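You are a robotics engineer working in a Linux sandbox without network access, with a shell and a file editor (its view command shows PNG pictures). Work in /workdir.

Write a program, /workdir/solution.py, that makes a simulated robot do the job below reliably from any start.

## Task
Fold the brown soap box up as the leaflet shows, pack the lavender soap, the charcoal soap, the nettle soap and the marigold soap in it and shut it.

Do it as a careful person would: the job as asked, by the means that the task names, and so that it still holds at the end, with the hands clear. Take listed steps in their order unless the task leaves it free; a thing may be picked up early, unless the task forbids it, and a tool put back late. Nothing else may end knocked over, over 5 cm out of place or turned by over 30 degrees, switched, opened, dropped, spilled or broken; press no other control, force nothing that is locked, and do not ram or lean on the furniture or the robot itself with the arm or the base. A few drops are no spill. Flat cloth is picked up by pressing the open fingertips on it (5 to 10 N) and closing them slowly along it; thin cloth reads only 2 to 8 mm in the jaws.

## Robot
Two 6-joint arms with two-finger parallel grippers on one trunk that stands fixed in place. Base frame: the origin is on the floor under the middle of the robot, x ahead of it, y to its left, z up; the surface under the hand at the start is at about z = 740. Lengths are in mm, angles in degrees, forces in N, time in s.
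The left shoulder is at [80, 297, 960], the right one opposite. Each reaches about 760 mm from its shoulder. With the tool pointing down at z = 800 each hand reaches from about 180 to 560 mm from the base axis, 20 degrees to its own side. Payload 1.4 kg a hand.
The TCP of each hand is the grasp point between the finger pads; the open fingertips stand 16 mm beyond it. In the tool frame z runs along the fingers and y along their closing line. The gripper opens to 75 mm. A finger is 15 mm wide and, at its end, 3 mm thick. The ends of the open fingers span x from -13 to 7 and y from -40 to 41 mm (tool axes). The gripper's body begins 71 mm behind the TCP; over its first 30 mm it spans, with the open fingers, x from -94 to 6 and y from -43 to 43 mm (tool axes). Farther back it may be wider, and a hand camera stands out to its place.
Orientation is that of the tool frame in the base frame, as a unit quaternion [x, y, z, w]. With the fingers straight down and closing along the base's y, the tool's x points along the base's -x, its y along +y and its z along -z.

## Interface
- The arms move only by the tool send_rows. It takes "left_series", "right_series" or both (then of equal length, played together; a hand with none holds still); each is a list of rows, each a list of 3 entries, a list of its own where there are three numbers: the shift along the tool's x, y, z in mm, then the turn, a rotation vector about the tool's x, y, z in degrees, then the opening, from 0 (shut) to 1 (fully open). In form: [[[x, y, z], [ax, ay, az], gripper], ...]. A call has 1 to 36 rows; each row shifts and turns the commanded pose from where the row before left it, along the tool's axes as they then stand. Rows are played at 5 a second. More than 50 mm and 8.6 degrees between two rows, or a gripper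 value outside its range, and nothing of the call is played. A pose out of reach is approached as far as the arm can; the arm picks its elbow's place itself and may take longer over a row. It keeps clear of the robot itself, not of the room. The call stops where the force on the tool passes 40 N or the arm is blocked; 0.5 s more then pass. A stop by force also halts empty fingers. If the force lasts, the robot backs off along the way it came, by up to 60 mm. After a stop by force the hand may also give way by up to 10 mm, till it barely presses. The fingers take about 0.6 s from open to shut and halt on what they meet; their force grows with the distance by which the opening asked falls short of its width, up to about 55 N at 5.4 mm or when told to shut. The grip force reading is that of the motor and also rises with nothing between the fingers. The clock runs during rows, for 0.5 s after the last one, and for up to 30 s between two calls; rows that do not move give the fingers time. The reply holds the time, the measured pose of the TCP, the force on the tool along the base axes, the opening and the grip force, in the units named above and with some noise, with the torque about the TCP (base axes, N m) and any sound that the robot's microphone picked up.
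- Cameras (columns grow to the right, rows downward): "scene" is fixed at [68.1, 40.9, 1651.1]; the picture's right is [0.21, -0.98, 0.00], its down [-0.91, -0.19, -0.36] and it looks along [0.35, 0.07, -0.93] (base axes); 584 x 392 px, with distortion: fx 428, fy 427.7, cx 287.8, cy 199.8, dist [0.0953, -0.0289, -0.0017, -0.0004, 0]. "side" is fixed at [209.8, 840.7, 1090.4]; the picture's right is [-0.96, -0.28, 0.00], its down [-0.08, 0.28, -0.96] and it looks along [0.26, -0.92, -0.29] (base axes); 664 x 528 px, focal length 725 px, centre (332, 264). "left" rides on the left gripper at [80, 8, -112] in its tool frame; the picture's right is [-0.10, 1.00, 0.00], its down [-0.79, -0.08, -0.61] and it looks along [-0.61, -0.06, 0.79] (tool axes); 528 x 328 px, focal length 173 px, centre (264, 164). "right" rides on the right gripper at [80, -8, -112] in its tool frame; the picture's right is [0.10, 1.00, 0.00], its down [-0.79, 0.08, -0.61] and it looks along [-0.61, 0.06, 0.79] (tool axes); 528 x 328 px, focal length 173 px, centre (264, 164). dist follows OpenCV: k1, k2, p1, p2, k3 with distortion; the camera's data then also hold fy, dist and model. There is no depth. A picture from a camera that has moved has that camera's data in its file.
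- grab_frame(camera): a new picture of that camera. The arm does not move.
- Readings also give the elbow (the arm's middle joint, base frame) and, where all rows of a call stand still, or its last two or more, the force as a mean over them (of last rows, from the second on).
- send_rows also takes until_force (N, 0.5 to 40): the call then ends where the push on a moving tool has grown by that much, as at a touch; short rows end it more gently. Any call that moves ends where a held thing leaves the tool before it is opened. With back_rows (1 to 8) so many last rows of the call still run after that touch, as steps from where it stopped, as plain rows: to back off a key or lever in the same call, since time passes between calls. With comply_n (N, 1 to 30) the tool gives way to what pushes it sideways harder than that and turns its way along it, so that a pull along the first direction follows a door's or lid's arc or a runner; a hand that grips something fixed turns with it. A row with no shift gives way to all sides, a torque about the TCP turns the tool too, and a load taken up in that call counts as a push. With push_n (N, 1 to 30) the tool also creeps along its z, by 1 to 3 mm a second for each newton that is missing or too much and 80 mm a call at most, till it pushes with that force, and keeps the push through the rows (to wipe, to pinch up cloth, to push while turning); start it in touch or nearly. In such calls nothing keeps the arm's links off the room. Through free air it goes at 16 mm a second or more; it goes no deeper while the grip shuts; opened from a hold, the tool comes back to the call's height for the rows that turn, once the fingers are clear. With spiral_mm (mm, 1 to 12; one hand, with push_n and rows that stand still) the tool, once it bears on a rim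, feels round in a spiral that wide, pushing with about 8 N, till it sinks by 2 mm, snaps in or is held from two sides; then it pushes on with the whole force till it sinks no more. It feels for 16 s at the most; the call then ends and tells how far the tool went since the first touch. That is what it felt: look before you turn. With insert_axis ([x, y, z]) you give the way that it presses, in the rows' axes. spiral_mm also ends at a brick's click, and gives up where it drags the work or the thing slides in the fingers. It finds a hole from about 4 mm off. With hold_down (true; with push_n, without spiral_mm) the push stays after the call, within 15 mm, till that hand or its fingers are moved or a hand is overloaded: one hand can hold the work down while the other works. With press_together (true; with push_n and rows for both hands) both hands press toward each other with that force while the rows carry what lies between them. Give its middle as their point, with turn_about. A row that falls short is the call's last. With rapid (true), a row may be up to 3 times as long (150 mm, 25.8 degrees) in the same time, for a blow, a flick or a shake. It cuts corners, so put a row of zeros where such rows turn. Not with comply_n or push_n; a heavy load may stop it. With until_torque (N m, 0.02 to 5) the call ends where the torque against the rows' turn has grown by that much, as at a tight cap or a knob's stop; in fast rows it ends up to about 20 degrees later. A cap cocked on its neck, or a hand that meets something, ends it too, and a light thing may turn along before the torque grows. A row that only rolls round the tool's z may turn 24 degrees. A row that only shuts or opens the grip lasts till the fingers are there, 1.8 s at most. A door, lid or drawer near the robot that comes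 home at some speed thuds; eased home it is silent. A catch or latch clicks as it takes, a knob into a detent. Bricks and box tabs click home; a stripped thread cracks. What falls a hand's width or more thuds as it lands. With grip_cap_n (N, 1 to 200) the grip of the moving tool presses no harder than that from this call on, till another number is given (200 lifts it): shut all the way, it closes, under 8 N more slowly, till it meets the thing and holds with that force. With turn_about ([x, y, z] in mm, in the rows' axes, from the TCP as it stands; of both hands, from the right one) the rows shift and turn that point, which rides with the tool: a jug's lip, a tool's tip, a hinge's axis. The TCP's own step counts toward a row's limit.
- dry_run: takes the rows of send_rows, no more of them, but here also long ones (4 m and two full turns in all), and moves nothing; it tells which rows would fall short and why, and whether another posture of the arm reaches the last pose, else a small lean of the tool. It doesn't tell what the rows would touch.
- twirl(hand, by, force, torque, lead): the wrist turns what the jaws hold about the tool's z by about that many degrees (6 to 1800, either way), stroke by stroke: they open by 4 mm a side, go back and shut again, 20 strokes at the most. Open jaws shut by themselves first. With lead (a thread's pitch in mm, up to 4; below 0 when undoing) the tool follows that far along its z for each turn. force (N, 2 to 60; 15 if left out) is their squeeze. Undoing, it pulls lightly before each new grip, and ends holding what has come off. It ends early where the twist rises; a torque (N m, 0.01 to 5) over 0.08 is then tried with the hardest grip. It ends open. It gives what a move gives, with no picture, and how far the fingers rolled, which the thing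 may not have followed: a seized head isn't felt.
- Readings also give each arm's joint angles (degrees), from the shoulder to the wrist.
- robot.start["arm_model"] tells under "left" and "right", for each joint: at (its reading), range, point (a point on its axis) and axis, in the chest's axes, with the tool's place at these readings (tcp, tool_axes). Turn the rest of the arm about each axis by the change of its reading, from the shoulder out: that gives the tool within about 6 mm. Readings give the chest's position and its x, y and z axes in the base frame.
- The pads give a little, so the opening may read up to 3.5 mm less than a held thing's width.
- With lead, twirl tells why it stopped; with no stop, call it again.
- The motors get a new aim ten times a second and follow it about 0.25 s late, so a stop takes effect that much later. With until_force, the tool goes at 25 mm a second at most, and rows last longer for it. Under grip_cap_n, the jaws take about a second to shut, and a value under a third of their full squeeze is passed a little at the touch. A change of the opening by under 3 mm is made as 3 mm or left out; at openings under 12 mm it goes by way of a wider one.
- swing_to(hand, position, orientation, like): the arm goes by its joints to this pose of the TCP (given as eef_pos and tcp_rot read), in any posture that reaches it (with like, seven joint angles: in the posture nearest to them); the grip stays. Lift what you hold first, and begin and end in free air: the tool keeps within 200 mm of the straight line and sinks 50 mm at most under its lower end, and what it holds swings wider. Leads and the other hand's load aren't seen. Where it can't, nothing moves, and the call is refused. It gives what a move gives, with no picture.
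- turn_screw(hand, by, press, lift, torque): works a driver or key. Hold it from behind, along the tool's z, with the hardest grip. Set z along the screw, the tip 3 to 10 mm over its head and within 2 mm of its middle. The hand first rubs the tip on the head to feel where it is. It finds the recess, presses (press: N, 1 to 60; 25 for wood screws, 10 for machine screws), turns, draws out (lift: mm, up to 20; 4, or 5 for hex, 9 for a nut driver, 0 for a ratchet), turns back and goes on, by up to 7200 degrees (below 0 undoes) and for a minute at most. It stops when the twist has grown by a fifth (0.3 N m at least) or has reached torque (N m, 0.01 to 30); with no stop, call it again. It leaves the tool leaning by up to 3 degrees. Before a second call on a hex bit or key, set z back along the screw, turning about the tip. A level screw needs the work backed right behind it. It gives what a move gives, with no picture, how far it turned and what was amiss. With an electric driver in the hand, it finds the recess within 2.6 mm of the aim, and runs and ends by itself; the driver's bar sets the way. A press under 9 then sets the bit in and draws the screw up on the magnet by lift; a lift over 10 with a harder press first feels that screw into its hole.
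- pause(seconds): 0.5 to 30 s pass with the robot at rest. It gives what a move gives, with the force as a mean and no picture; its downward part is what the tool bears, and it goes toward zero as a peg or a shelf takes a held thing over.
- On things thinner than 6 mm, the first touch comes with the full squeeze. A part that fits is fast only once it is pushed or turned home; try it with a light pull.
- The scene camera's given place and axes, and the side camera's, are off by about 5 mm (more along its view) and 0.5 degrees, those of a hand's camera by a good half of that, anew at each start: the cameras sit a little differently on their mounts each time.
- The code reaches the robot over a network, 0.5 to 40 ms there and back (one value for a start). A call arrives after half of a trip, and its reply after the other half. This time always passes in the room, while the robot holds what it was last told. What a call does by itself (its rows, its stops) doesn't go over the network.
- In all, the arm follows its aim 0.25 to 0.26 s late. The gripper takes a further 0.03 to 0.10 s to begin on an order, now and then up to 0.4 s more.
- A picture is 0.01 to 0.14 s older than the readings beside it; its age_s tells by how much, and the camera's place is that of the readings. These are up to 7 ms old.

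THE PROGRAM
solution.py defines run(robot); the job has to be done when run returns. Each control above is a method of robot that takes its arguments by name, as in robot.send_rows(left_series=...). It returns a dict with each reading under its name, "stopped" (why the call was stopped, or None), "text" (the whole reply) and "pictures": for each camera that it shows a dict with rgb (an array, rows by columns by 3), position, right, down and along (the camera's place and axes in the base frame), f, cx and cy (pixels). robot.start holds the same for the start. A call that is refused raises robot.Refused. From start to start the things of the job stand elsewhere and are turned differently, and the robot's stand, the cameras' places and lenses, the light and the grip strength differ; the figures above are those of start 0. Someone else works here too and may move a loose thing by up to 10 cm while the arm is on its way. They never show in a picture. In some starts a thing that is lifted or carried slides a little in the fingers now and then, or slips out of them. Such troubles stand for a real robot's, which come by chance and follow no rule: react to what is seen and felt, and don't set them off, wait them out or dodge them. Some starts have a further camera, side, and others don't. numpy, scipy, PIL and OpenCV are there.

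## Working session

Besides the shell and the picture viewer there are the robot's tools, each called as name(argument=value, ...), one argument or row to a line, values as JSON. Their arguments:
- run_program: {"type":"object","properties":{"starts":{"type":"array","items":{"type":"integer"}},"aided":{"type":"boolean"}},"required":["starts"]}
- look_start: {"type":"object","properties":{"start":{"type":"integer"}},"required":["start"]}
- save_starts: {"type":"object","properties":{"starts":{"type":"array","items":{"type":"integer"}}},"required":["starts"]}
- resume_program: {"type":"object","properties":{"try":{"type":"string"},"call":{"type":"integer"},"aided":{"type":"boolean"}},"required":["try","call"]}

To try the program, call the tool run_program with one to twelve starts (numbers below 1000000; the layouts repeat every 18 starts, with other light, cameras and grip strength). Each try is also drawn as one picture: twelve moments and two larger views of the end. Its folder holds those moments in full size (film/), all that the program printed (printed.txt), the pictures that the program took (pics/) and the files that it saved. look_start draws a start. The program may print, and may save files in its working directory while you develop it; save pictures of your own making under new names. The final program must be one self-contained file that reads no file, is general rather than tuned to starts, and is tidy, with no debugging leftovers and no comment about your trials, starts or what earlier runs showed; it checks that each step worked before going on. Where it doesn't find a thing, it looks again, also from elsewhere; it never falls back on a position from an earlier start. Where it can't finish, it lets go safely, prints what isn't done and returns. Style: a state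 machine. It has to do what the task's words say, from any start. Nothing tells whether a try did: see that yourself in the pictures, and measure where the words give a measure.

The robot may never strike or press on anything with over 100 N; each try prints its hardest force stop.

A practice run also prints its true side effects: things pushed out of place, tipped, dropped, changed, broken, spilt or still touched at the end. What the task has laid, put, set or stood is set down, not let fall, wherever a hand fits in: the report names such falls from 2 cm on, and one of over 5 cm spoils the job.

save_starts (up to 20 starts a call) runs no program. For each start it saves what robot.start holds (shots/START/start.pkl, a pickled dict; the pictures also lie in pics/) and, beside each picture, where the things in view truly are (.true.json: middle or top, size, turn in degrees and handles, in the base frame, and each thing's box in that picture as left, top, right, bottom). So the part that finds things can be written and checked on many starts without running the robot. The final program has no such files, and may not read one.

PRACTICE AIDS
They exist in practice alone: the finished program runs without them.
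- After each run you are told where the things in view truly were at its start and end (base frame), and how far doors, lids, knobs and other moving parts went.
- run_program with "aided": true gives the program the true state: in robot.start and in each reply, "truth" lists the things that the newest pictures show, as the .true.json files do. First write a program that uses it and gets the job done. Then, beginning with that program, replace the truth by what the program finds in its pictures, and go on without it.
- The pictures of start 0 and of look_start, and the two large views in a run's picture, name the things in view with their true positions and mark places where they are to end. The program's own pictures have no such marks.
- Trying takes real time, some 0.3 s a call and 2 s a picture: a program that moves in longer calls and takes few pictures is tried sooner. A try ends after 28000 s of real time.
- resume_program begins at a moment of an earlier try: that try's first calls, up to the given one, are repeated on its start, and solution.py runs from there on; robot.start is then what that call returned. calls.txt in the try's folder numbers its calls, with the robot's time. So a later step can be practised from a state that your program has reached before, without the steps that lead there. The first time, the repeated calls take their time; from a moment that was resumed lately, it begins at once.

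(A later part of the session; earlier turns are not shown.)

run_program(
  starts=[144,145,146,147,148,149,150,151,152,153,154,155],
)

```text
start 144: the program ran to its end; ended at 1003 s after 639 calls; force stops 0; side effects: none; picture: runs/116_start144/film.png
truly, at the start (base frame, mm): brown soap box middle [325.0, 96.0, 741.0], turned -82.0 degrees; lavender soap middle [343.0, 277.0, 752.0], turned 17.0 degrees; brown soap box inside top [326.0, 96.0, 743.0], turned -82.0 degrees; charcoal soap middle [445.0, 305.0, 752.0], turned -85.0 degrees; nettle soap middle [276.0, -133.0, 752.0], turned -134.0 degrees; marigold soap middle [426.0, -130.0, 752.0], turned 116.0 degrees; brown soap box right side middle [341.0, -14.0, 741.0], turned to 0.0 degrees (shut 90.0, open 0.0); brown soap box right front ear middle [247.0, -28.0, 741.0], turned to 0.0 degrees (shut 90.0, open 0.0); brown soap box right back ear middle [433.0, 0.0, 741.0], turned to 0.0 degrees (shut 90.0, open 0.0); brown soap box front wall middle [232.0, 82.0, 741.0], turned to -0.0 degrees (shut 90.0, open 0.0); brown soap box wall top middle [209.0, 79.0, 741.0], turned to 0.0 degrees (shut 90.0, open 0.0); brown soap box left side middle [308.0, 206.0, 741.0], turned to 0.0 degrees (shut 90.0, open 0.0); brown soap box inner wall middle [187.0, 75.0, 741.0], turned to 0.0 degrees (shut 90.0, open 0.0); brown soap box back wall middle [418.0, 110.0, 741.0], turned to -0.0 degrees (shut 90.0, open 0.0); brown soap box left back ear middle [400.0, 219.0, 741.0], turned to 0.0 degrees (shut 90.0, open 0.0); brown soap box right lid wing middle [522.0, 22.0, 741.0], turned to 0.0 degrees (shut 90.0, open 0.0)
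truly, at the end (base frame, mm): brown soap box middle [359.0, 62.0, 741.0], turned -92.0 degrees; lavender soap middle [395.0, 107.0, 755.0], turned -91.0 degrees; brown soap box inside top [360.0, 62.0, 743.0], turned -92.0 degrees; charcoal soap middle [335.0, 103.0, 755.0], turned -92.0 degrees; nettle soap middle [392.0, 17.0, 755.0], turned -92.0 degrees; marigold soap middle [333.0, 18.0, 755.0], turned -91.0 degrees; gift crate middle [308.0, 500.0, 756.0], turned -90.0 degrees; brown soap box left side middle [362.0, 153.0, 761.0], turned to 89.9 degrees (shut 90.0, open 0.0); brown soap box left lid wing middle [366.0, 149.0, 767.0], turned to 87.1 degrees (shut 90.0, open 0.0); brown soap box left front ear middle [290.0, 131.0, 761.0], turned to 89.5 degrees (shut 90.0, open 0.0); brown soap box left back ear middle [432.0, 129.0, 761.0], turned to 89.3 degrees (shut 90.0, open 0.0); brown soap box wall top middle [288.0, 64.0, 781.0], turned to 87.2 degrees (shut 90.0, open 0.0); brown soap box lid flap middle [296.0, 64.0, 767.0], turned to 86.5 degrees (shut 90.0, open 0.0); brown soap box inner wall middle [291.0, 64.0, 762.0], turned to 91.8 degrees (shut 90.0, open 0.0); brown soap box front wall middle [284.0, 64.0, 761.0], turned to 89.2 degrees (shut 90.0, open 0.0); brown soap box lid middle [366.0, 62.0, 781.0], turned to 92.5 degrees (shut 90.0, open 0.0)
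truly, parts that move: brown soap box right side turns from 90 (shut) to 0 (open) degrees: 0 at the start, 0 to 161.3 on the way, 89.9 at the end; brown soap box right front ear turns from 90 (shut) to 0 (open) degrees: 0 at the start, -78.9 to 156.8 on the way, 89.5 at the end; brown soap box right back ear turns from 90 (shut) to 0 (open) degrees: 0 at the start, -78.9 to 172.1 on the way, 89.3 at the end; brown soap box front wall turns from 90 (shut) to 0 (open) degrees: -0 at the start, -0 to 91.2 on the way, 89.2 at the end; brown soap box wall top turns from 90 (shut) to 0 (open) degrees: 0 at the start, 0 to 98.2 on the way, 87.2 at the end; brown soap box left side turns from 90 (shut) to 0 (open) degrees: 0 at the start, -0.1 to 161.4 on the way, 89.9 at the end; brown soap box inner wall turns from 90 (shut) to 0 (open) degrees: 0 at the start, -1.8 to 120.1 on the way, 91.8 at the end; brown soap box back wall turns from 90 (shut) to 0 (open) degrees: -0 at the start, -0.5 to 89 on the way, 89 at the end
The box is folded, packed and shut.

start 145: the program ran to its end; ended at 1139 s after 737 calls; force stops 0; side effects: none; picture: runs/116_start145/film.png
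truly, at the start (base frame, mm): brown soap box middle [369.0, 81.0, 741.0], turned -100.0 degrees; lavender soap middle [448.0, 278.0, 752.0], turned -114.0 degrees; brown soap box inside top [370.0, 80.0, 743.0], turned -100.0 degrees; charcoal soap middle [551.0, 318.0, 752.0], turned -154.0 degrees; nettle soap middle [460.0, -136.0, 752.0], turned -81.0 degrees; marigold soap middle [356.0, -223.0, 752.0], turned 64.0 degrees; brown soap box right side middle [350.0, -29.0, 741.0], turned to 0.0 degrees (shut 90.0, open 0.0); brown soap box right front ear middle [256.0, -13.0, 741.0], turned to 0.0 degrees (shut 90.0, open 0.0); brown soap box right back ear middle [442.0, -44.0, 741.0], turned to 0.0 degrees (shut 90.0, open 0.0); brown soap box left front ear middle [293.0, 206.0, 741.0], turned to 0.0 degrees (shut 90.0, open 0.0); brown soap box front wall middle [276.0, 96.0, 741.0], turned to -0.0 degrees (shut 90.0, open 0.0); brown soap box wall top middle [253.0, 100.0, 741.0], turned to -0.0 degrees (shut 90.0, open 0.0); brown soap box inner wall middle [231.0, 104.0, 741.0], turned to -0.0 degrees (shut 90.0, open 0.0); brown soap box left side middle [387.0, 190.0, 741.0], turned to 0.0 degrees (shut 90.0, open 0.0); brown soap box back wall middle [461.0, 65.0, 741.0], turned to -0.0 degrees (shut 90.0, open 0.0); brown soap box right lid wing middle [534.0, -50.0, 741.0], turned to 0.0 degrees (shut 90.0, open 0.0)
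truly, at the end (base frame, mm): brown soap box middle [351.0, 52.0, 741.0], turned -92.0 degrees; lavender soap middle [388.0, 95.0, 755.0], turned 88.0 degrees; brown soap box inside top [353.0, 52.0, 743.0], turned -92.0 degrees; charcoal soap middle [326.0, 96.0, 755.0], turned 88.0 degrees; nettle soap middle [388.0, 8.0, 755.0], turned 89.0 degrees; marigold soap middle [328.0, 10.0, 755.0], turned 87.0 degrees; brown soap box left side middle [354.0, 143.0, 761.0], turned to 89.8 degrees (shut 90.0, open 0.0); brown soap box left lid wing middle [358.0, 139.0, 763.0], turned to 87.1 degrees (shut 90.0, open 0.0); gift crate middle [408.0, 500.0, 756.0], turned -90.0 degrees; brown soap box left front ear middle [283.0, 121.0, 761.0], turned to 89.5 degrees (shut 90.0, open 0.0); brown soap box left back ear middle [424.0, 119.0, 761.0], turned to 89.4 degrees (shut 90.0, open 0.0); brown soap box wall top middle [280.0, 54.0, 781.0], turned to 86.3 degrees (shut 90.0, open 0.0); brown soap box inner wall middle [284.0, 54.0, 762.0], turned to 92.6 degrees (shut 90.0, open 0.0); brown soap box front wall middle [277.0, 54.0, 761.0], turned to 89.2 degrees (shut 90.0, open 0.0); brown soap box lid middle [357.0, 52.0, 778.0], turned to 93.7 degrees (shut 90.0, open 0.0); brown soap box lid flap middle [288.0, 54.0, 760.0], turned to 86.1 degrees (shut 90.0, open 0.0)
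truly, parts that move: brown soap box right side turns from 90 (shut) to 0 (open) degrees: 0 at the start, 0 to 161.4 on the way, 89.7 at the end; brown soap box right front ear turns from 90 (shut) to 0 (open) degrees: 0 at the start, -78.9 to 159.2 on the way, 89.5 at the end; brown soap box right back ear turns from 90 (shut) to 0 (open) degrees: 0 at the start, -78.9 to 172 on the way, 89.4 at the end; brown soap box left front ear turns from 90 (shut) to 0 (open) degrees: 0 at the start, -78.1 to 157.6 on the way, 89.5 at the end; brown soap box front wall turns from 90 (shut) to 0 (open) degrees: -0 at the start, -0 to 90.8 on the way, 89.2 at the end; brown soap box wall top turns from 90 (shut) to 0 (open) degrees: -0 at the start, -0 to 97.6 on the way, 86.3 at the end; brown soap box inner wall turns from 90 (shut) to 0 (open) degrees: -0 at the start, -1.8 to 120.2 on the way, 92.6 at the end; brown soap box left side turns from 90 (shut) to 0 (open) degrees: 0 at the start, 0 to 160.8 on the way, 89.8 at the end
The box is folded, packed and shut.

start 146: the program ran to its end; ended at 1194 s after 793 calls; force stops 0; side effects: none; picture: runs/116_start146/film.png
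truly, at the start (base frame, mm): brown soap box middle [318.0, -109.0, 741.0], turned -71.0 degrees; lavender soap middle [290.0, 72.0, 752.0], turned -9.0 degrees; brown soap box inside top [319.0, -108.0, 743.0], turned -71.0 degrees; charcoal soap middle [511.0, 98.0, 752.0], turned 145.0 degrees; nettle soap middle [332.0, -307.0, 752.0], turned 0.0 degrees; marigold soap middle [507.0, -338.0, 752.0], turned -117.0 degrees; brown soap box left side middle [282.0, -3.0, 741.0], turned to 0.0 degrees (shut 90.0, open 0.0); brown soap box right front ear middle [263.0, -244.0, 741.0], turned to 0.0 degrees (shut 90.0, open 0.0); brown soap box right side middle [353.0, -214.0, 741.0], turned to 0.0 degrees (shut 90.0, open 0.0); brown soap box left front ear middle [192.0, -34.0, 742.0], turned to -0.0 degrees (shut 90.0, open 0.0); brown soap box left back ear middle [370.0, 26.0, 741.0], turned to 0.0 degrees (shut 90.0, open 0.0); brown soap box front wall middle [229.0, -139.0, 741.0], turned to -0.0 degrees (shut 90.0, open 0.0); brown soap box wall top middle [207.0, -146.0, 741.0], turned to 0.0 degrees (shut 90.0, open 0.0); brown soap box back wall middle [406.0, -79.0, 741.0], turned to 0.0 degrees (shut 90.0, open 0.0); brown soap box right back ear middle [441.0, -184.0, 741.0], turned to 0.0 degrees (shut 90.0, open 0.0); brown soap box inner wall middle [186.0, -153.0, 741.0], turned to 0.0 degrees (shut 90.0, open 0.0)
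truly, at the end (base frame, mm): brown soap box middle [349.0, -70.0, 741.0], turned -92.0 degrees; lavender soap middle [385.0, -25.0, 755.0], turned -91.0 degrees; brown soap box inside top [351.0, -70.0, 743.0], turned -92.0 degrees; charcoal soap middle [327.0, -23.0, 755.0], turned 90.0 degrees; nettle soap middle [384.0, -113.0, 755.0], turned 89.0 degrees; marigold soap middle [323.0, -109.0, 755.0], turned -92.0 degrees; gift crate middle [358.0, 300.0, 756.0], turned -90.0 degrees; brown soap box right side middle [346.0, -161.0, 761.0], turned to 89.9 degrees (shut 90.0, open 0.0); brown soap box right lid wing middle [351.0, -158.0, 766.0], turned to 87.2 degrees (shut 90.0, open 0.0); brown soap box right front ear middle [276.0, -135.0, 761.0], turned to 89.5 degrees (shut 90.0, open 0.0); brown soap box right back ear middle [418.0, -141.0, 761.0], turned to 89.3 degrees (shut 90.0, open 0.0); brown soap box wall top middle [278.0, -67.0, 781.0], turned to 86.8 degrees (shut 90.0, open 0.0); brown soap box lid middle [356.0, -70.0, 780.0], turned to 93.4 degrees (shut 90.0, open 0.0); brown soap box lid flap middle [286.0, -68.0, 765.0], turned to 85.8 degrees (shut 90.0, open 0.0); brown soap box inner wall middle [282.0, -68.0, 762.0], turned to 92.1 degrees (shut 90.0, open 0.0); brown soap box front wall middle [275.0, -67.0, 761.0], turned to 89.2 degrees (shut 90.0, open 0.0)
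truly, parts that move: brown soap box left side turns from 90 (shut) to 0 (open) degrees: 0 at the start, -0.1 to 161.3 on the way, 89.9 at the end; brown soap box right front ear turns from 90 (shut) to 0 (open) degrees: 0 at the start, -60.3 to 159.2 on the way, 89.5 at the end; brown soap box right side turns from 90 (shut) to 0 (open) degrees: 0 at the start, -0.1 to 156.4 on the way, 89.9 at the end; brown soap box left front ear turns from 90 (shut) to 0 (open) degrees: -0 at the start, -78.9 to 160.1 on the way, 89.5 at the end; brown soap box left back ear turns from 90 (shut) to 0 (open) degrees: 0 at the start, -78.9 to 172.1 on the way, 89.3 at the end; brown soap box front wall turns from 90 (shut) to 0 (open) degrees: -0 at the start, -0 to 91.3 on the way, 89.2 at the end; brown soap box wall top turns from 90 (shut) to 0 (open) degrees: 0 at the start, -0.5 to 101.2 on the way, 86.8 at the end; brown soap box back wall turns from 90 (shut) to 0 (open) degrees: 0 at the start, 0 to 88.1 on the way, 85.9 at the end
Trouble in packing: the nettle soap is not in the fingers
The box is folded, packed and shut.

start 147: the program ran to its end; ended at 1020 s after 673 calls; force stops 0; side effects: none; picture: runs/116_start147/film.png
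truly, at the start (base frame, mm): brown soap box middle [341.0, -75.0, 741.0], turned -67.0 degrees; lavender soap middle [303.0, 152.0, 752.0], turned 151.0 degrees; brown soap box inside top [343.0, -74.0, 743.0], turned -67.0 degrees; charcoal soap middle [425.0, 133.0, 752.0], turned 111.0 degrees; nettle soap middle [539.0, -260.0, 752.0], turned -41.0 degrees; marigold soap middle [306.0, -329.0, 752.0], turned 45.0 degrees; brown soap box left side middle [299.0, 28.0, 741.0], turned to -0.0 degrees (shut 90.0, open 0.0); brown soap box left front ear middle [211.0, -9.0, 741.0], turned to 0.0 degrees (shut 90.0, open 0.0); brown soap box left back ear middle [385.0, 63.0, 741.0], turned to 0.0 degrees (shut 90.0, open 0.0); brown soap box right front ear middle [296.0, -214.0, 741.0], turned to 0.0 degrees (shut 90.0, open 0.0); brown soap box front wall middle [255.0, -111.0, 741.0], turned to 0.0 degrees (shut 90.0, open 0.0); brown soap box wall top middle [234.0, -120.0, 741.0], turned to 0.0 degrees (shut 90.0, open 0.0); brown soap box inner wall middle [213.0, -128.0, 741.0], turned to 0.0 degrees (shut 90.0, open 0.0); brown soap box right side middle [384.0, -178.0, 741.0], turned to 0.0 degrees (shut 90.0, open 0.0); brown soap box back wall middle [428.0, -39.0, 741.0], turned to 0.0 degrees (shut 90.0, open 0.0); brown soap box left lid wing middle [473.0, 90.0, 741.0], turned to 0.0 degrees (shut 90.0, open 0.0)
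truly, at the end (base frame, mm): brown soap box middle [350.0, 0.0, 741.0], turned -87.0 degrees; lavender soap middle [382.0, 46.0, 755.0], turned 93.0 degrees; brown soap box inside top [352.0, 1.0, 743.0], turned -87.0 degrees; charcoal soap middle [323.0, 39.0, 755.0], turned 93.0 degrees; nettle soap middle [386.0, -41.0, 755.0], turned 93.0 degrees; marigold soap middle [327.0, -44.0, 755.0], turned 93.0 degrees; gift crate middle [308.0, 350.0, 756.0], turned -90.0 degrees; brown soap box left side middle [345.0, 92.0, 761.0], turned to 89.9 degrees (shut 90.0, open 0.0); brown soap box left lid wing middle [350.0, 88.0, 764.0], turned to 87.1 degrees (shut 90.0, open 0.0); brown soap box right side middle [356.0, -91.0, 761.0], turned to 89.9 degrees (shut 90.0, open 0.0); brown soap box right lid wing middle [360.0, -87.0, 764.0], turned to 87.1 degrees (shut 90.0, open 0.0); brown soap box left front ear middle [276.0, 64.0, 761.0], turned to 89.5 degrees (shut 90.0, open 0.0); brown soap box right front ear middle [283.0, -71.0, 761.0], turned to 89.5 degrees (shut 90.0, open 0.0); brown soap box left back ear middle [417.0, 74.0, 761.0], turned to 89.3 degrees (shut 90.0, open 0.0); brown soap box right back ear middle [425.0, -64.0, 761.0], turned to 89.3 degrees (shut 90.0, open 0.0); brown soap box wall top middle [279.0, -4.0, 781.0], turned to 86.3 degrees (shut 90.0, open 0.0)
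truly, parts that move: brown soap box left side turns from 90 (shut) to 0 (open) degrees: -0 at the start, -0.1 to 161.4 on the way, 89.9 at the end; brown soap box left front ear turns from 90 (shut) to 0 (open) degrees: 0 at the start, -78.9 to 159.5 on the way, 89.5 at the end; brown soap box left back ear turns from 90 (shut) to 0 (open) degrees: 0 at the start, -78.9 to 172 on the way, 89.3 at the end; brown soap box right front ear turns from 90 (shut) to 0 (open) degrees: 0 at the start, -78.9 to 157 on the way, 89.5 at the end; brown soap box front wall turns from 90 (shut) to 0 (open) degrees: 0 at the start, 0 to 91.5 on the way, 89.2 at the end; brown soap box wall top turns from 90 (shut) to 0 (open) degrees: 0 at the start, 0 to 97.4 on the way, 86.3 at the end; brown soap box inner wall turns from 90 (shut) to 0 (open) degrees: 0 at the start, -1 to 120.3 on the way, 92.7 at the end; brown soap box right side turns from 90 (shut) to 0 (open) degrees: 0 at the start, 0 to 161.2 on the way, 89.9 at the end
The box is folded, packed and shut.

start 148: the program ran to its end; ended at 1065 s after 719 calls; force stops 0; side effects: none; picture: runs/116_start148/film.png
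truly, at the start (base frame, mm): brown soap box middle [309.0, -66.0, 741.0], turned -86.0 degrees; lavender soap middle [281.0, 218.0, 752.0], turned 128.0 degrees; brown soap box inside top [311.0, -66.0, 743.0], turned -86.0 degrees; charcoal soap middle [523.0, 231.0, 752.0], turned 121.0 degrees; nettle soap middle [302.0, -234.0, 752.0], turned -14.0 degrees; marigold soap middle [414.0, -312.0, 752.0], turned 98.0 degrees; brown soap box left side middle [301.0, 45.0, 741.0], turned to 0.0 degrees (shut 90.0, open 0.0); brown soap box left back ear middle [394.0, 51.0, 741.0], turned to 0.0 degrees (shut 90.0, open 0.0); brown soap box right side middle [318.0, -177.0, 741.0], turned to 0.0 degrees (shut 90.0, open 0.0); brown soap box left front ear middle [207.0, 37.0, 741.0], turned to 0.0 degrees (shut 90.0, open 0.0); brown soap box right back ear middle [410.0, -170.0, 741.0], turned to 0.0 degrees (shut 90.0, open 0.0); brown soap box right front ear middle [223.0, -184.0, 741.0], turned to 0.0 degrees (shut 90.0, open 0.0); brown soap box left lid wing middle [486.0, 49.0, 741.0], turned to 0.0 degrees (shut 90.0, open 0.0); brown soap box back wall middle [403.0, -59.0, 741.0], turned to -0.0 degrees (shut 90.0, open 0.0); brown soap box front wall middle [216.0, -73.0, 741.0], turned to -0.0 degrees (shut 90.0, open 0.0); brown soap box wall top middle [193.0, -75.0, 741.0], turned to 0.0 degrees (shut 90.0, open 0.0)
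truly, at the end (base frame, mm): brown soap box middle [357.0, 1.0, 741.0], turned -91.0 degrees; lavender soap middle [393.0, 44.0, 755.0], turned 90.0 degrees; brown soap box inside top [358.0, 1.0, 743.0], turned -91.0 degrees; charcoal soap middle [331.0, 46.0, 755.0], turned 89.0 degrees; nettle soap middle [391.0, -41.0, 755.0], turned 89.0 degrees; marigold soap middle [333.0, -44.0, 755.0], turned -91.0 degrees; gift crate middle [308.0, 400.0, 756.0], turned -90.0 degrees; brown soap box left side middle [358.0, 92.0, 761.0], turned to 89.9 degrees (shut 90.0, open 0.0); brown soap box right side middle [356.0, -91.0, 761.0], turned to 89.6 degrees (shut 90.0, open 0.0); brown soap box left lid wing middle [362.0, 89.0, 765.0], turned to 87.1 degrees (shut 90.0, open 0.0); brown soap box right lid wing middle [360.0, -87.0, 765.0], turned to 87.1 degrees (shut 90.0, open 0.0); brown soap box left front ear middle [287.0, 69.0, 761.0], turned to 89.5 degrees (shut 90.0, open 0.0); brown soap box right front ear middle [285.0, -66.0, 761.0], turned to 89.5 degrees (shut 90.0, open 0.0); brown soap box right back ear middle [427.0, -69.0, 761.0], turned to 89.3 degrees (shut 90.0, open 0.0); brown soap box left back ear middle [428.0, 69.0, 761.0], turned to 89.3 degrees (shut 90.0, open 0.0); brown soap box wall top middle [286.0, 2.0, 781.0], turned to 85.5 degrees (shut 90.0, open 0.0)
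truly, parts that move: brown soap box left side turns from 90 (shut) to 0 (open) degrees: 0 at the start, 0 to 161.4 on the way, 89.9 at the end; brown soap box left back ear turns from 90 (shut) to 0 (open) degrees: 0 at the start, -78.9 to 172 on the way, 89.3 at the end; brown soap box right side turns from 90 (shut) to 0 (open) degrees: 0 at the start, 0 to 161.2 on the way, 89.6 at the end; brown soap box left front ear turns from 90 (shut) to 0 (open) degrees: 0 at the start, -78.9 to 157.2 on the way, 89.5 at the end; brown soap box right back ear turns from 90 (shut) to 0 (open) degrees: 0 at the start, -78.9 to 172.1 on the way, 89.3 at the end; brown soap box right front ear turns from 90 (shut) to 0 (open) degrees: 0 at the start, -78.9 to 159.7 on the way, 89.5 at the end; brown soap box left lid wing turns from 90 (shut) to 0 (open) degrees: 0 at the start, 0 to 111.6 on the way, 87.1 at the end; brown soap box back wall turns from 90 (shut) to 0 (open) degrees: -0 at the start, -0 to 89.5 on the way, 89.5 at the end
Trouble in packing: the charcoal soap is not in the fingers
The box is folded, packed and shut.

start 149: the program ran to its end; ended at 1170 s after 752 calls; force stops 0; side effects: none; picture: runs/116_start149/film.png
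truly, at the start (base frame, mm): brown soap box middle [433.0, -65.0, 741.0], turned -79.0 degrees; lavender soap middle [446.0, 182.0, 752.0], turned -111.0 degrees; brown soap box inside top [434.0, -65.0, 743.0], turned -79.0 degrees; charcoal soap middle [672.0, 162.0, 752.0], turned 88.0 degrees; nettle soap middle [460.0, -405.0, 752.0], turned 157.0 degrees; marigold soap middle [561.0, -290.0, 752.0], turned -128.0 degrees; brown soap box right front ear middle [361.0, -193.0, 741.0], turned to 0.0 degrees (shut 90.0, open 0.0); brown soap box left front ear middle [318.0, 25.0, 741.0], turned to 0.0 degrees (shut 90.0, open 0.0); brown soap box wall top middle [318.0, -88.0, 741.0], turned to 0.0 degrees (shut 90.0, open 0.0); brown soap box inner wall middle [296.0, -92.0, 741.0], turned to 0.0 degrees (shut 90.0, open 0.0); brown soap box right side middle [454.0, -174.0, 741.0], turned to 0.0 degrees (shut 90.0, open 0.0); brown soap box front wall middle [341.0, -84.0, 741.0], turned to -0.0 degrees (shut 90.0, open 0.0); brown soap box left side middle [411.0, 44.0, 741.0], turned to 0.0 degrees (shut 90.0, open 0.0); brown soap box right back ear middle [545.0, -156.0, 741.0], turned to 0.0 degrees (shut 90.0, open 0.0); brown soap box left back ear middle [502.0, 61.0, 741.0], turned to 0.0 degrees (shut 90.0, open 0.0); brown soap box back wall middle [525.0, -47.0, 741.0], turned to -0.0 degrees (shut 90.0, open 0.0)
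truly, at the end (base frame, mm): brown soap box middle [348.0, -14.0, 741.0], turned -90.0 degrees; lavender soap middle [385.0, 26.0, 755.0], turned 89.0 degrees; brown soap box inside top [349.0, -14.0, 743.0], turned -90.0 degrees; charcoal soap middle [326.0, 27.0, 755.0], turned -89.0 degrees; nettle soap middle [383.0, -60.0, 755.0], turned -91.0 degrees; marigold soap middle [324.0, -55.0, 755.0], turned -90.0 degrees; gift crate middle [458.0, 350.0, 756.0], turned -90.0 degrees; brown soap box right side middle [347.0, -105.0, 761.0], turned to 89.9 degrees (shut 90.0, open 0.0); brown soap box right lid wing middle [352.0, -102.0, 765.0], turned to 87.2 degrees (shut 90.0, open 0.0); brown soap box right front ear middle [276.0, -81.0, 761.0], turned to 89.5 degrees (shut 90.0, open 0.0); brown soap box left side middle [348.0, 78.0, 761.0], turned to 89.9 degrees (shut 90.0, open 0.0); brown soap box left lid wing middle [353.0, 74.0, 765.0], turned to 87.2 degrees (shut 90.0, open 0.0); brown soap box left front ear middle [277.0, 54.0, 761.0], turned to 89.5 degrees (shut 90.0, open 0.0); brown soap box right back ear middle [418.0, -84.0, 761.0], turned to 89.3 degrees (shut 90.0, open 0.0); brown soap box left back ear middle [419.0, 55.0, 761.0], turned to 89.3 degrees (shut 90.0, open 0.0); brown soap box wall top middle [277.0, -13.0, 781.0], turned to 86.2 degrees (shut 90.0, open 0.0)
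truly, parts that move: brown soap box right front ear turns from 90 (shut) to 0 (open) degrees: 0 at the start, -75.4 to 159.2 on the way, 89.5 at the end; brown soap box left front ear turns from 90 (shut) to 0 (open) degrees: 0 at the start, -78.9 to 159.6 on the way, 89.5 at the end; brown soap box wall top turns from 90 (shut) to 0 (open) degrees: 0 at the start, -0.3 to 98.4 on the way, 86.2 at the end; brown soap box inner wall turns from 90 (shut) to 0 (open) degrees: 0 at the start, -1.5 to 120.2 on the way, 92.7 at the end; brown soap box right side turns from 90 (shut) to 0 (open) degrees: 0 at the start, 0 to 160.4 on the way, 89.9 at the end; brown soap box front wall turns from 90 (shut) to 0 (open) degrees: -0 at the start, -0 to 91.2 on the way, 89.2 at the end; brown soap box left side turns from 90 (shut) to 0 (open) degrees: 0 at the start, 0 to 161.2 on the way, 89.9 at the end; brown soap box right back ear turns from 90 (shut) to 0 (open) degrees: 0 at the start, -75.3 to 172 on the way, 89.3 at the end
Trouble in packing: a finger landed on the lavender soap
The box is folded, packed and shut.

start 150: the program ran to its end; ended at 1070 s after 695 calls; force stops 0; side effects: none; picture: runs/116_start150/film.png
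truly, at the start (base frame, mm): brown soap box middle [381.0, -82.0, 741.0], turned -84.0 degrees; lavender soap middle [304.0, 191.0, 752.0], turned 119.0 degrees; brown soap box inside top [383.0, -81.0, 743.0], turned -84.0 degrees; charcoal soap middle [579.0, 151.0, 752.0], turned -146.0 degrees; nettle soap middle [301.0, -306.0, 752.0], turned 77.0 degrees; marigold soap middle [401.0, -291.0, 752.0], turned 10.0 degrees; brown soap box left front ear middle [274.0, 18.0, 741.0], turned to 0.0 degrees (shut 90.0, open 0.0); brown soap box left side middle [368.0, 29.0, 741.0], turned to 0.0 degrees (shut 90.0, open 0.0); brown soap box front wall middle [288.0, -92.0, 741.0], turned to -0.0 degrees (shut 90.0, open 0.0); brown soap box wall top middle [265.0, -95.0, 741.0], turned to 0.0 degrees (shut 90.0, open 0.0); brown soap box inner wall middle [243.0, -97.0, 741.0], turned to 0.0 degrees (shut 90.0, open 0.0); brown soap box right front ear middle [299.0, -202.0, 741.0], turned to 0.0 degrees (shut 90.0, open 0.0); brown soap box left back ear middle [461.0, 39.0, 741.0], turned to 0.0 degrees (shut 90.0, open 0.0); brown soap box right side middle [393.0, -192.0, 741.0], turned to 0.0 degrees (shut 90.0, open 0.0); brown soap box back wall middle [474.0, -71.0, 741.0], turned to -0.0 degrees (shut 90.0, open 0.0); brown soap box right back ear middle [486.0, -181.0, 741.0], turned to 0.0 degrees (shut 90.0, open 0.0)
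truly, at the end (base frame, mm): brown soap box middle [357.0, -13.0, 741.0], turned -90.0 degrees; lavender soap middle [394.0, 31.0, 755.0], turned 91.0 degrees; brown soap box inside top [359.0, -13.0, 743.0], turned -90.0 degrees; charcoal soap middle [334.0, 30.0, 755.0], turned 90.0 degrees; nettle soap middle [392.0, -58.0, 755.0], turned 90.0 degrees; marigold soap middle [332.0, -56.0, 755.0], turned 90.0 degrees; gift crate middle [408.0, 350.0, 756.0], turned -90.0 degrees; brown soap box right side middle [358.0, -105.0, 761.0], turned to 89.9 degrees (shut 90.0, open 0.0); brown soap box right lid wing middle [362.0, -101.0, 767.0], turned to 87.1 degrees (shut 90.0, open 0.0); brown soap box right front ear middle [287.0, -81.0, 761.0], turned to 89.5 degrees (shut 90.0, open 0.0); brown soap box left side middle [357.0, 78.0, 761.0], turned to 90.0 degrees (shut 90.0, open 0.0); brown soap box left lid wing middle [361.0, 74.0, 767.0], turned to 87.2 degrees (shut 90.0, open 0.0); brown soap box left front ear middle [286.0, 53.0, 761.0], turned to 89.5 degrees (shut 90.0, open 0.0); brown soap box right back ear middle [429.0, -82.0, 761.0], turned to 89.3 degrees (shut 90.0, open 0.0); brown soap box left back ear middle [428.0, 56.0, 761.0], turned to 89.3 degrees (shut 90.0, open 0.0); brown soap box wall top middle [286.0, -14.0, 781.0], turned to 87.1 degrees (shut 90.0, open 0.0)
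truly, parts that move: brown soap box left front ear turns from 90 (shut) to 0 (open) degrees: 0 at the start, -78.9 to 159.4 on the way, 89.5 at the end; brown soap box left side turns from 90 (shut) to 0 (open) degrees: 0 at the start, 0 to 161.3 on the way, 90 at the end; brown soap box front wall turns from 90 (shut) to 0 (open) degrees: -0 at the start, -0 to 91.2 on the way, 89.2 at the end; brown soap box wall top turns from 90 (shut) to 0 (open) degrees: 0 at the start, 0 to 98.3 on the way, 87.1 at the end; brown soap box inner wall turns from 90 (shut) to 0 (open) degrees: 0 at the start, -1.7 to 119.5 on the way, 91.9 at the end; brown soap box right front ear turns from 90 (shut) to 0 (open) degrees: 0 at the start, -49.5 to 159 on the way, 89.5 at the end; brown soap box left back ear turns from 90 (shut) to 0 (open) degrees: 0 at the start, -78.9 to 172 on the way, 89.3 at the end; brown soap box right side turns from 90 (shut) to 0 (open) degrees: 0 at the start, 0 to 153.2 on the way, 89.9 at the end
The box is folded, packed and shut.

start 151: the program ran to its end; ended at 1287 s after 854 calls; force stops 0; side effects: none; picture: runs/116_start151/film.png
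truly, at the start (base frame, mm): brown soap box middle [480.0, 54.0, 741.0], turned -174.0 degrees; lavender soap middle [309.0, 242.0, 752.0], turned -157.0 degrees; brown soap box inside top [480.0, 53.0, 743.0], turned -174.0 degrees; charcoal soap middle [455.0, 288.0, 752.0], turned -12.0 degrees; nettle soap middle [211.0, -300.0, 752.0], turned 32.0 degrees; marigold soap middle [367.0, -282.0, 752.0], turned 99.0 degrees; brown soap box right front ear middle [359.0, 137.0, 741.0], turned to 0.0 degrees (shut 90.0, open 0.0); brown soap box right lid wing middle [398.0, -140.0, 741.0], turned to 0.0 degrees (shut 90.0, open 0.0); brown soap box right side middle [369.0, 43.0, 741.0], turned to 0.0 degrees (shut 90.0, open 0.0); brown soap box right back ear middle [379.0, -50.0, 741.0], turned to 0.0 degrees (shut 90.0, open 0.0); brown soap box front wall middle [470.0, 148.0, 741.0], turned to -0.0 degrees (shut 90.0, open 0.0); brown soap box wall top middle [467.0, 170.0, 741.0], turned to 0.0 degrees (shut 90.0, open 0.0); brown soap box inner wall middle [465.0, 193.0, 741.0], turned to 0.0 degrees (shut 90.0, open 0.0); brown soap box lid middle [499.0, -127.0, 741.0], turned to 0.0 degrees (shut 90.0, open 0.0); brown soap box back wall middle [489.0, -39.0, 741.0], turned to -0.0 degrees (shut 90.0, open 0.0); brown soap box lid flap middle [507.0, -210.0, 741.0], turned to 0.0 degrees (shut 90.0, open 0.0)
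truly, at the end (base frame, mm): brown soap box middle [357.0, 2.0, 741.0], turned -84.0 degrees; lavender soap middle [389.0, 49.0, 755.0], turned 96.0 degrees; brown soap box inside top [359.0, 2.0, 743.0], turned -84.0 degrees; charcoal soap middle [328.0, 43.0, 755.0], turned -82.0 degrees; marigold soap middle [337.0, -43.0, 755.0], turned -83.0 degrees; gift crate middle [308.0, 450.0, 756.0], turned -90.0 degrees; brown soap box left side middle [348.0, 92.0, 761.0], turned to 90.5 degrees (shut 90.0, open 0.0); brown soap box left lid wing middle [353.0, 89.0, 765.0], turned to 87.3 degrees (shut 90.0, open 0.0); brown soap box right side middle [367.0, -89.0, 761.0], turned to 90.4 degrees (shut 90.0, open 0.0); brown soap box right lid wing middle [372.0, -85.0, 765.0], turned to 87.3 degrees (shut 90.0, open 0.0); brown soap box right front ear middle [294.0, -73.0, 761.0], turned to 89.5 degrees (shut 90.0, open 0.0); brown soap box left front ear middle [280.0, 61.0, 761.0], turned to 89.5 degrees (shut 90.0, open 0.0); brown soap box left back ear middle [420.0, 78.0, 761.0], turned to 89.3 degrees (shut 90.0, open 0.0); brown soap box right back ear middle [435.0, -59.0, 761.0], turned to 89.3 degrees (shut 90.0, open 0.0); brown soap box wall top middle [287.0, -6.0, 781.0], turned to 87.4 degrees (shut 90.0, open 0.0); brown soap box front wall middle [283.0, -6.0, 761.0], turned to 89.2 degrees (shut 90.0, open 0.0)
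truly, parts that move: brown soap box right front ear turns from 90 (shut) to 0 (open) degrees: 0 at the start, -78.9 to 157.8 on the way, 89.5 at the end; brown soap box right lid wing turns from 90 (shut) to 0 (open) degrees: 0 at the start, -0.2 to 112.1 on the way, 87.3 at the end; brown soap box right side turns from 90 (shut) to 0 (open) degrees: 0 at the start, -0.1 to 161.4 on the way, 90.4 at the end; brown soap box right back ear turns from 90 (shut) to 0 (open) degrees: 0 at the start, -78.9 to 172 on the way, 89.3 at the end; brown soap box front wall turns from 90 (shut) to 0 (open) degrees: -0 at the start, -0.7 to 91.2 on the way, 89.2 at the end; brown soap box wall top turns from 90 (shut) to 0 (open) degrees: 0 at the start, -0.5 to 102.1 on the way, 87.4 at the end; brown soap box inner wall turns from 90 (shut) to 0 (open) degrees: 0 at the start, -5.1 to 120.6 on the way, 91.5 at the end; brown soap box lid turns from 90 (shut) to 0 (open) degrees: 0 at the start, -1 to 94 on the way, 94 at the end
Trouble in clearing: stopped in row 3 (left hand): the held thing left the tool; the commanded pose is now the measured one
Trouble in turning: a pose is out of reach
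The box is folded, packed and shut.

start 152: the program ran to its end; ended at 1159 s after 744 calls; force stops 0; side effects: none; picture: runs/116_start152/film.png
truly, at the start (base frame, mm): brown soap box middle [430.0, -37.0, 741.0], turned -90.0 degrees; lavender soap middle [280.0, 205.0, 752.0], turned -60.0 degrees; brown soap box inside top [432.0, -37.0, 743.0], turned -90.0 degrees; charcoal soap middle [502.0, 205.0, 752.0], turned 122.0 degrees; nettle soap middle [463.0, -238.0, 752.0], turned 69.0 degrees; marigold soap middle [357.0, -229.0, 752.0], turned 113.0 degrees; brown soap box left front ear middle [335.0, 74.0, 741.0], turned to 0.0 degrees (shut 90.0, open 0.0); brown soap box right front ear middle [335.0, -148.0, 741.0], turned to 0.0 degrees (shut 90.0, open 0.0); brown soap box right side middle [430.0, -148.0, 741.0], turned to 0.0 degrees (shut 90.0, open 0.0); brown soap box left side middle [430.0, 74.0, 741.0], turned to 0.0 degrees (shut 90.0, open 0.0); brown soap box wall top middle [313.0, -37.0, 741.0], turned to 0.0 degrees (shut 90.0, open 0.0); brown soap box front wall middle [336.0, -37.0, 741.0], turned to -0.0 degrees (shut 90.0, open 0.0); brown soap box inner wall middle [291.0, -37.0, 741.0], turned to 0.0 degrees (shut 90.0, open 0.0); brown soap box right back ear middle [523.0, -148.0, 741.0], turned to 0.0 degrees (shut 90.0, open 0.0); brown soap box left back ear middle [523.0, 74.0, 741.0], turned to 0.0 degrees (shut 90.0, open 0.0); brown soap box back wall middle [524.0, -37.0, 741.0], turned to -0.0 degrees (shut 90.0, open 0.0)
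truly, at the end (base frame, mm): brown soap box middle [369.0, -18.0, 741.0], turned -87.0 degrees; lavender soap middle [402.0, 27.0, 755.0], turned -88.0 degrees; brown soap box inside top [371.0, -18.0, 743.0], turned -87.0 degrees; charcoal soap middle [347.0, 20.0, 755.0], turned 93.0 degrees; nettle soap middle [408.0, -59.0, 755.0], turned 92.0 degrees; marigold soap middle [349.0, -61.0, 755.0], turned -88.0 degrees; gift crate middle [408.0, 400.0, 756.0], turned -90.0 degrees; brown soap box right side middle [373.0, -110.0, 761.0], turned to 89.9 degrees (shut 90.0, open 0.0); brown soap box right lid wing middle [378.0, -106.0, 763.0], turned to 87.2 degrees (shut 90.0, open 0.0); brown soap box right front ear middle [301.0, -89.0, 761.0], turned to 89.5 degrees (shut 90.0, open 0.0); brown soap box left side middle [365.0, 73.0, 761.0], turned to 90.0 degrees (shut 90.0, open 0.0); brown soap box left lid wing middle [370.0, 70.0, 763.0], turned to 87.2 degrees (shut 90.0, open 0.0); brown soap box left front ear middle [295.0, 46.0, 761.0], turned to 89.5 degrees (shut 90.0, open 0.0); brown soap box right back ear middle [443.0, -84.0, 761.0], turned to 89.3 degrees (shut 90.0, open 0.0); brown soap box wall top middle [298.0, -22.0, 781.0], turned to 89.5 degrees (shut 90.0, open 0.0); brown soap box front wall middle [295.0, -22.0, 761.0], turned to 89.2 degrees (shut 90.0, open 0.0)
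truly, parts that move: brown soap box left front ear turns from 90 (shut) to 0 (open) degrees: 0 at the start, -78.8 to 160.6 on the way, 89.5 at the end; brown soap box right front ear turns from 90 (shut) to 0 (open) degrees: 0 at the start, -78.9 to 160.8 on the way, 89.5 at the end; brown soap box right side turns from 90 (shut) to 0 (open) degrees: 0 at the start, 0 to 161 on the way, 89.9 at the end; brown soap box left side turns from 90 (shut) to 0 (open) degrees: 0 at the start, 0 to 161.1 on the way, 90 at the end; brown soap box wall top turns from 90 (shut) to 0 (open) degrees: 0 at the start, -0.6 to 98.4 on the way, 89.5 at the end; brown soap box front wall turns from 90 (shut) to 0 (open) degrees: -0 at the start, -0.1 to 90.8 on the way, 89.2 at the end; brown soap box inner wall turns from 90 (shut) to 0 (open) degrees: 0 at the start, -2.6 to 119.7 on the way, 89.5 at the end; brown soap box right back ear turns from 90 (shut) to 0 (open) degrees: 0 at the start, -78.9 to 172 on the way, 89.3 at the end
The box is folded, packed and shut.

start 153: the program ran to its end; ended at 1533 s after 960 calls; force stops 0; side effects: none; picture: runs/116_start153/film.png
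truly, at the start (base frame, mm): brown soap box middle [374.0, 34.0, 741.0], turned -86.0 degrees; lavender soap middle [606.0, 240.0, 752.0], turned -57.0 degrees; brown soap box inside top [376.0, 34.0, 743.0], turned -86.0 degrees; charcoal soap middle [328.0, 259.0, 752.0], turned 31.0 degrees; nettle soap middle [359.0, -174.0, 752.0], turned 147.0 degrees; marigold soap middle [561.0, -206.0, 752.0], turned 85.0 degrees; brown soap box right front ear middle [287.0, -84.0, 741.0], turned to 0.0 degrees (shut 90.0, open 0.0); brown soap box right side middle [382.0, -77.0, 741.0], turned to 0.0 degrees (shut 90.0, open 0.0); brown soap box front wall middle [280.0, 27.0, 741.0], turned to -0.0 degrees (shut 90.0, open 0.0); brown soap box wall top middle [258.0, 25.0, 741.0], turned to -0.0 degrees (shut 90.0, open 0.0); brown soap box inner wall middle [235.0, 24.0, 741.0], turned to -0.0 degrees (shut 90.0, open 0.0); brown soap box right back ear middle [475.0, -70.0, 741.0], turned to 0.0 degrees (shut 90.0, open 0.0); brown soap box back wall middle [467.0, 41.0, 741.0], turned to -0.0 degrees (shut 90.0, open 0.0); brown soap box left front ear middle [271.0, 138.0, 741.0], turned to 0.0 degrees (shut 90.0, open 0.0); brown soap box left side middle [366.0, 145.0, 741.0], turned to 0.0 degrees (shut 90.0, open 0.0); brown soap box right lid wing middle [566.0, -54.0, 741.0], turned to 0.0 degrees (shut 90.0, open 0.0)
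truly, at the end (base frame, mm): brown soap box middle [350.0, 22.0, 741.0], turned -95.0 degrees; lavender soap middle [385.0, 60.0, 755.0], turned -92.0 degrees; brown soap box inside top [351.0, 22.0, 743.0], turned -95.0 degrees; charcoal soap middle [326.0, 60.0, 755.0], turned -98.0 degrees; nettle soap middle [378.0, -21.0, 755.0], turned -98.0 degrees; marigold soap middle [319.0, -16.0, 755.0], turned -96.0 degrees; gift crate middle [408.0, 450.0, 756.0], turned -90.0 degrees; brown soap box left lid wing middle [434.0, 116.0, 839.0], turned to 5.7 degrees (shut 90.0, open 0.0); brown soap box left side middle [358.0, 114.0, 761.0], turned to 88.8 degrees (shut 90.0, open 0.0); brown soap box left front ear middle [285.0, 96.0, 761.0], turned to 89.5 degrees (shut 90.0, open 0.0); brown soap box right lid wing middle [418.0, -86.0, 839.0], turned to 1.2 degrees (shut 90.0, open 0.0); brown soap box right side middle [342.0, -70.0, 761.0], turned to 88.7 degrees (shut 90.0, open 0.0); brown soap box left back ear middle [426.0, 85.0, 761.0], turned to 90.9 degrees (shut 90.0, open 0.0); brown soap box lid flap middle [393.0, 18.0, 909.0], turned to 49.1 degrees (shut 90.0, open 0.0); brown soap box wall top middle [279.0, 28.0, 781.0], turned to 88.0 degrees (shut 90.0, open 0.0); brown soap box front wall middle [276.0, 29.0, 761.0], turned to 89.2 degrees (shut 90.0, open 0.0)
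truly, parts that move: brown soap box right front ear turns from 90 (shut) to 0 (open) degrees: 0 at the start, -78.9 to 156.6 on the way, 89.5 at the end; brown soap box right side turns from 90 (shut) to 0 (open) degrees: 0 at the start, 0 to 161.2 on the way, 88.7 at the end; brown soap box front wall turns from 90 (shut) to 0 (open) degrees: -0 at the start, -0 to 91.1 on the way, 89.2 at the end; brown soap box wall top turns from 90 (shut) to 0 (open) degrees: -0 at the start, -0 to 99.1 on the way, 88 at the end; brown soap box inner wall turns from 90 (shut) to 0 (open) degrees: -0 at the start, -2 to 119.8 on the way, 91 at the end; brown soap box right back ear turns from 90 (shut) to 0 (open) degrees: 0 at the start, -78.8 to 172.1 on the way, 91.1 at the end; brown soap box back wall turns from 90 (shut) to 0 (open) degrees: -0 at the start, -0.4 to 84.2 on the way, 59.7 at the end; brown soap box left front ear turns from 90 (shut) to 0 (open) degrees: 0 at the start, -78.9 to 158.2 on the way, 89.5 at the end
Not done: lowering lid, tucking

start 154: the program ran to its end; ended at 1113 s after 699 calls; force stops 0; side effects: none; picture: runs/116_start154/film.png
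truly, at the start (base frame, mm): brown soap box middle [312.0, -22.0, 741.0], turned -102.0 degrees; lavender soap middle [292.0, 223.0, 752.0], turned 30.0 degrees; brown soap box inside top [314.0, -23.0, 743.0], turned -102.0 degrees; charcoal soap middle [417.0, 204.0, 752.0], turned -22.0 degrees; nettle soap middle [445.0, -217.0, 752.0], turned -42.0 degrees; marigold soap middle [310.0, -324.0, 752.0], turned 60.0 degrees; brown soap box left side middle [336.0, 86.0, 741.0], turned to 0.0 degrees (shut 90.0, open 0.0); brown soap box right back ear middle [380.0, -151.0, 741.0], turned to 0.0 degrees (shut 90.0, open 0.0); brown soap box left front ear middle [243.0, 106.0, 741.0], turned to 0.0 degrees (shut 90.0, open 0.0); brown soap box right side middle [289.0, -131.0, 741.0], turned to 0.0 degrees (shut 90.0, open 0.0); brown soap box right lid wing middle [471.0, -161.0, 741.0], turned to 0.0 degrees (shut 90.0, open 0.0); brown soap box left back ear middle [427.0, 66.0, 741.0], turned to 0.0 degrees (shut 90.0, open 0.0); brown soap box front wall middle [221.0, -3.0, 741.0], turned to -0.0 degrees (shut 90.0, open 0.0); brown soap box back wall middle [404.0, -42.0, 741.0], turned to -0.0 degrees (shut 90.0, open 0.0); brown soap box wall top middle [198.0, 2.0, 741.0], turned to 0.0 degrees (shut 90.0, open 0.0); brown soap box right front ear middle [196.0, -111.0, 741.0], turned to 0.0 degrees (shut 90.0, open 0.0)
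truly, at the end (base frame, mm): brown soap box middle [358.0, 0.0, 741.0], turned -91.0 degrees; lavender soap middle [394.0, 40.0, 755.0], turned -91.0 degrees; brown soap box inside top [359.0, 0.0, 743.0], turned -91.0 degrees; charcoal soap middle [335.0, 42.0, 755.0], turned -92.0 degrees; nettle soap middle [391.0, -46.0, 755.0], turned 89.0 degrees; marigold soap middle [334.0, -42.0, 755.0], turned 88.0 degrees; gift crate middle [308.0, 400.0, 756.0], turned -90.0 degrees; brown soap box left side middle [359.0, 91.0, 761.0], turned to 89.9 degrees (shut 90.0, open 0.0); brown soap box right side middle [356.0, -92.0, 761.0], turned to 89.9 degrees (shut 90.0, open 0.0); brown soap box left lid wing middle [364.0, 87.0, 765.0], turned to 87.1 degrees (shut 90.0, open 0.0); brown soap box right lid wing middle [361.0, -88.0, 765.0], turned to 87.1 degrees (shut 90.0, open 0.0); brown soap box left front ear middle [288.0, 68.0, 761.0], turned to 89.5 degrees (shut 90.0, open 0.0); brown soap box right front ear middle [285.0, -66.0, 761.0], turned to 89.5 degrees (shut 90.0, open 0.0); brown soap box right back ear middle [427.0, -71.0, 761.0], turned to 89.3 degrees (shut 90.0, open 0.0); brown soap box left back ear middle [430.0, 68.0, 761.0], turned to 89.3 degrees (shut 90.0, open 0.0); brown soap box wall top middle [287.0, 1.0, 781.0], turned to 89.2 degrees (shut 90.0, open 0.0)
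truly, parts that move: brown soap box left side turns from 90 (shut) to 0 (open) degrees: 0 at the start, -0.1 to 161.4 on the way, 89.9 at the end; brown soap box right back ear turns from 90 (shut) to 0 (open) degrees: 0 at the start, -78.9 to 172 on the way, 89.3 at the end; brown soap box left front ear turns from 90 (shut) to 0 (open) degrees: 0 at the start, -78.9 to 159.7 on the way, 89.5 at the end; brown soap box right side turns from 90 (shut) to 0 (open) degrees: 0 at the start, -0.1 to 161.4 on the way, 89.9 at the end; brown soap box right lid wing turns from 90 (shut) to 0 (open) degrees: 0 at the start, 0 to 112.7 on the way, 87.1 at the end; brown soap box left back ear turns from 90 (shut) to 0 (open) degrees: 0 at the start, -78.9 to 172 on the way, 89.3 at the end; brown soap box front wall turns from 90 (shut) to 0 (open) degrees: -0 at the start, -0 to 91.1 on the way, 89.2 at the end; brown soap box back wall turns from 90 (shut) to 0 (open) degrees: -0 at the start, -0.1 to 86.9 on the way, 86.9 at the end
The box is folded, packed and shut.

start 155: the program ran to its end; ended at 1271 s after 811 calls; force stops 1, the hardest at 40 N; side effects: none; picture: runs/116_start155/film.png
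truly, at the start (base frame, mm): brown soap box middle [378.0, -70.0, 741.0], turned -77.0 degrees; lavender soap middle [262.0, 114.0, 752.0], turned 147.0 degrees; brown soap box inside top [380.0, -70.0, 743.0], turned -77.0 degrees; charcoal soap middle [362.0, 155.0, 752.0], turned -5.0 degrees; nettle soap middle [229.0, -262.0, 752.0], turned -96.0 degrees; marigold soap middle [381.0, -272.0, 752.0], turned -113.0 degrees; brown soap box left side middle [353.0, 38.0, 741.0], turned to 0.0 degrees (shut 90.0, open 0.0); brown soap box left front ear middle [260.0, 16.0, 741.0], turned to 0.0 degrees (shut 90.0, open 0.0); brown soap box left back ear middle [443.0, 59.0, 741.0], turned to 0.0 degrees (shut 90.0, open 0.0); brown soap box right front ear middle [312.0, -200.0, 741.0], turned to 0.0 degrees (shut 90.0, open 0.0); brown soap box front wall middle [287.0, -92.0, 741.0], turned to -0.0 degrees (shut 90.0, open 0.0); brown soap box wall top middle [265.0, -97.0, 741.0], turned to 0.0 degrees (shut 90.0, open 0.0); brown soap box inner wall middle [243.0, -103.0, 741.0], turned to 0.0 degrees (shut 90.0, open 0.0); brown soap box right side middle [404.0, -178.0, 741.0], turned to 0.0 degrees (shut 90.0, open 0.0); brown soap box back wall middle [470.0, -48.0, 741.0], turned to -0.0 degrees (shut 90.0, open 0.0); brown soap box left lid wing middle [534.0, 72.0, 741.0], turned to 0.0 degrees (shut 90.0, open 0.0)
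truly, at the end (base frame, mm): brown soap box middle [345.0, -50.0, 741.0], turned -89.0 degrees; lavender soap middle [381.0, -10.0, 755.0], turned 90.0 degrees; brown soap box inside top [347.0, -50.0, 743.0], turned -89.0 degrees; charcoal soap middle [319.0, -7.0, 755.0], turned -90.0 degrees; nettle soap middle [383.0, -93.0, 755.0], turned -90.0 degrees; marigold soap middle [321.0, -94.0, 755.0], turned -90.0 degrees; gift crate middle [358.0, 350.0, 756.0], turned -90.0 degrees; brown soap box right side middle [346.0, -142.0, 761.0], turned to 89.9 degrees (shut 90.0, open 0.0); brown soap box right lid wing middle [351.0, -138.0, 766.0], turned to 87.1 degrees (shut 90.0, open 0.0); brown soap box right front ear middle [275.0, -118.0, 761.0], turned to 89.5 degrees (shut 90.0, open 0.0); brown soap box right back ear middle [417.0, -118.0, 761.0], turned to 89.3 degrees (shut 90.0, open 0.0); brown soap box wall top middle [274.0, -51.0, 781.0], turned to 86.4 degrees (shut 90.0, open 0.0); brown soap box lid middle [352.0, -50.0, 780.0], turned to 93.3 degrees (shut 90.0, open 0.0); brown soap box lid flap middle [282.0, -51.0, 765.0], turned to 86.0 degrees (shut 90.0, open 0.0); brown soap box inner wall middle [278.0, -51.0, 762.0], turned to 92.6 degrees (shut 90.0, open 0.0); brown soap box front wall middle [271.0, -51.0, 761.0], turned to 89.2 degrees (shut 90.0, open 0.0)
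truly, parts that move: brown soap box left side turns from 90 (shut) to 0 (open) degrees: 0 at the start, -0.1 to 161.1 on the way, 89.9 at the end; brown soap box left front ear turns from 90 (shut) to 0 (open) degrees: 0 at the start, -78.9 to 158.7 on the way, 89.5 at the end; brown soap box left back ear turns from 90 (shut) to 0 (open) degrees: 0 at the start, -78.9 to 172.1 on the way, 89.3 at the end; brown soap box right front ear turns from 90 (shut) to 0 (open) degrees: 0 at the start, -78.9 to 162 on the way, 89.5 at the end; brown soap box front wall turns from 90 (shut) to 0 (open) degrees: -0 at the start, -0 to 91.2 on the way, 89.2 at the end; brown soap box wall top turns from 90 (shut) to 0 (open) degrees: 0 at the start, -0.3 to 98.3 on the way, 86.4 at the end; brown soap box inner wall turns from 90 (shut) to 0 (open) degrees: 0 at the start, -1.7 to 116.8 on the way, 92.6 at the end; brown soap box right side turns from 90 (shut) to 0 (open) degrees: 0 at the start, 0 to 161.2 on the way, 89.9 at the end
Trouble in raising sides: stopped in row 5 (left hand): the force on the tool passed its limit at 40 N
The box is folded, packed and shut.
```

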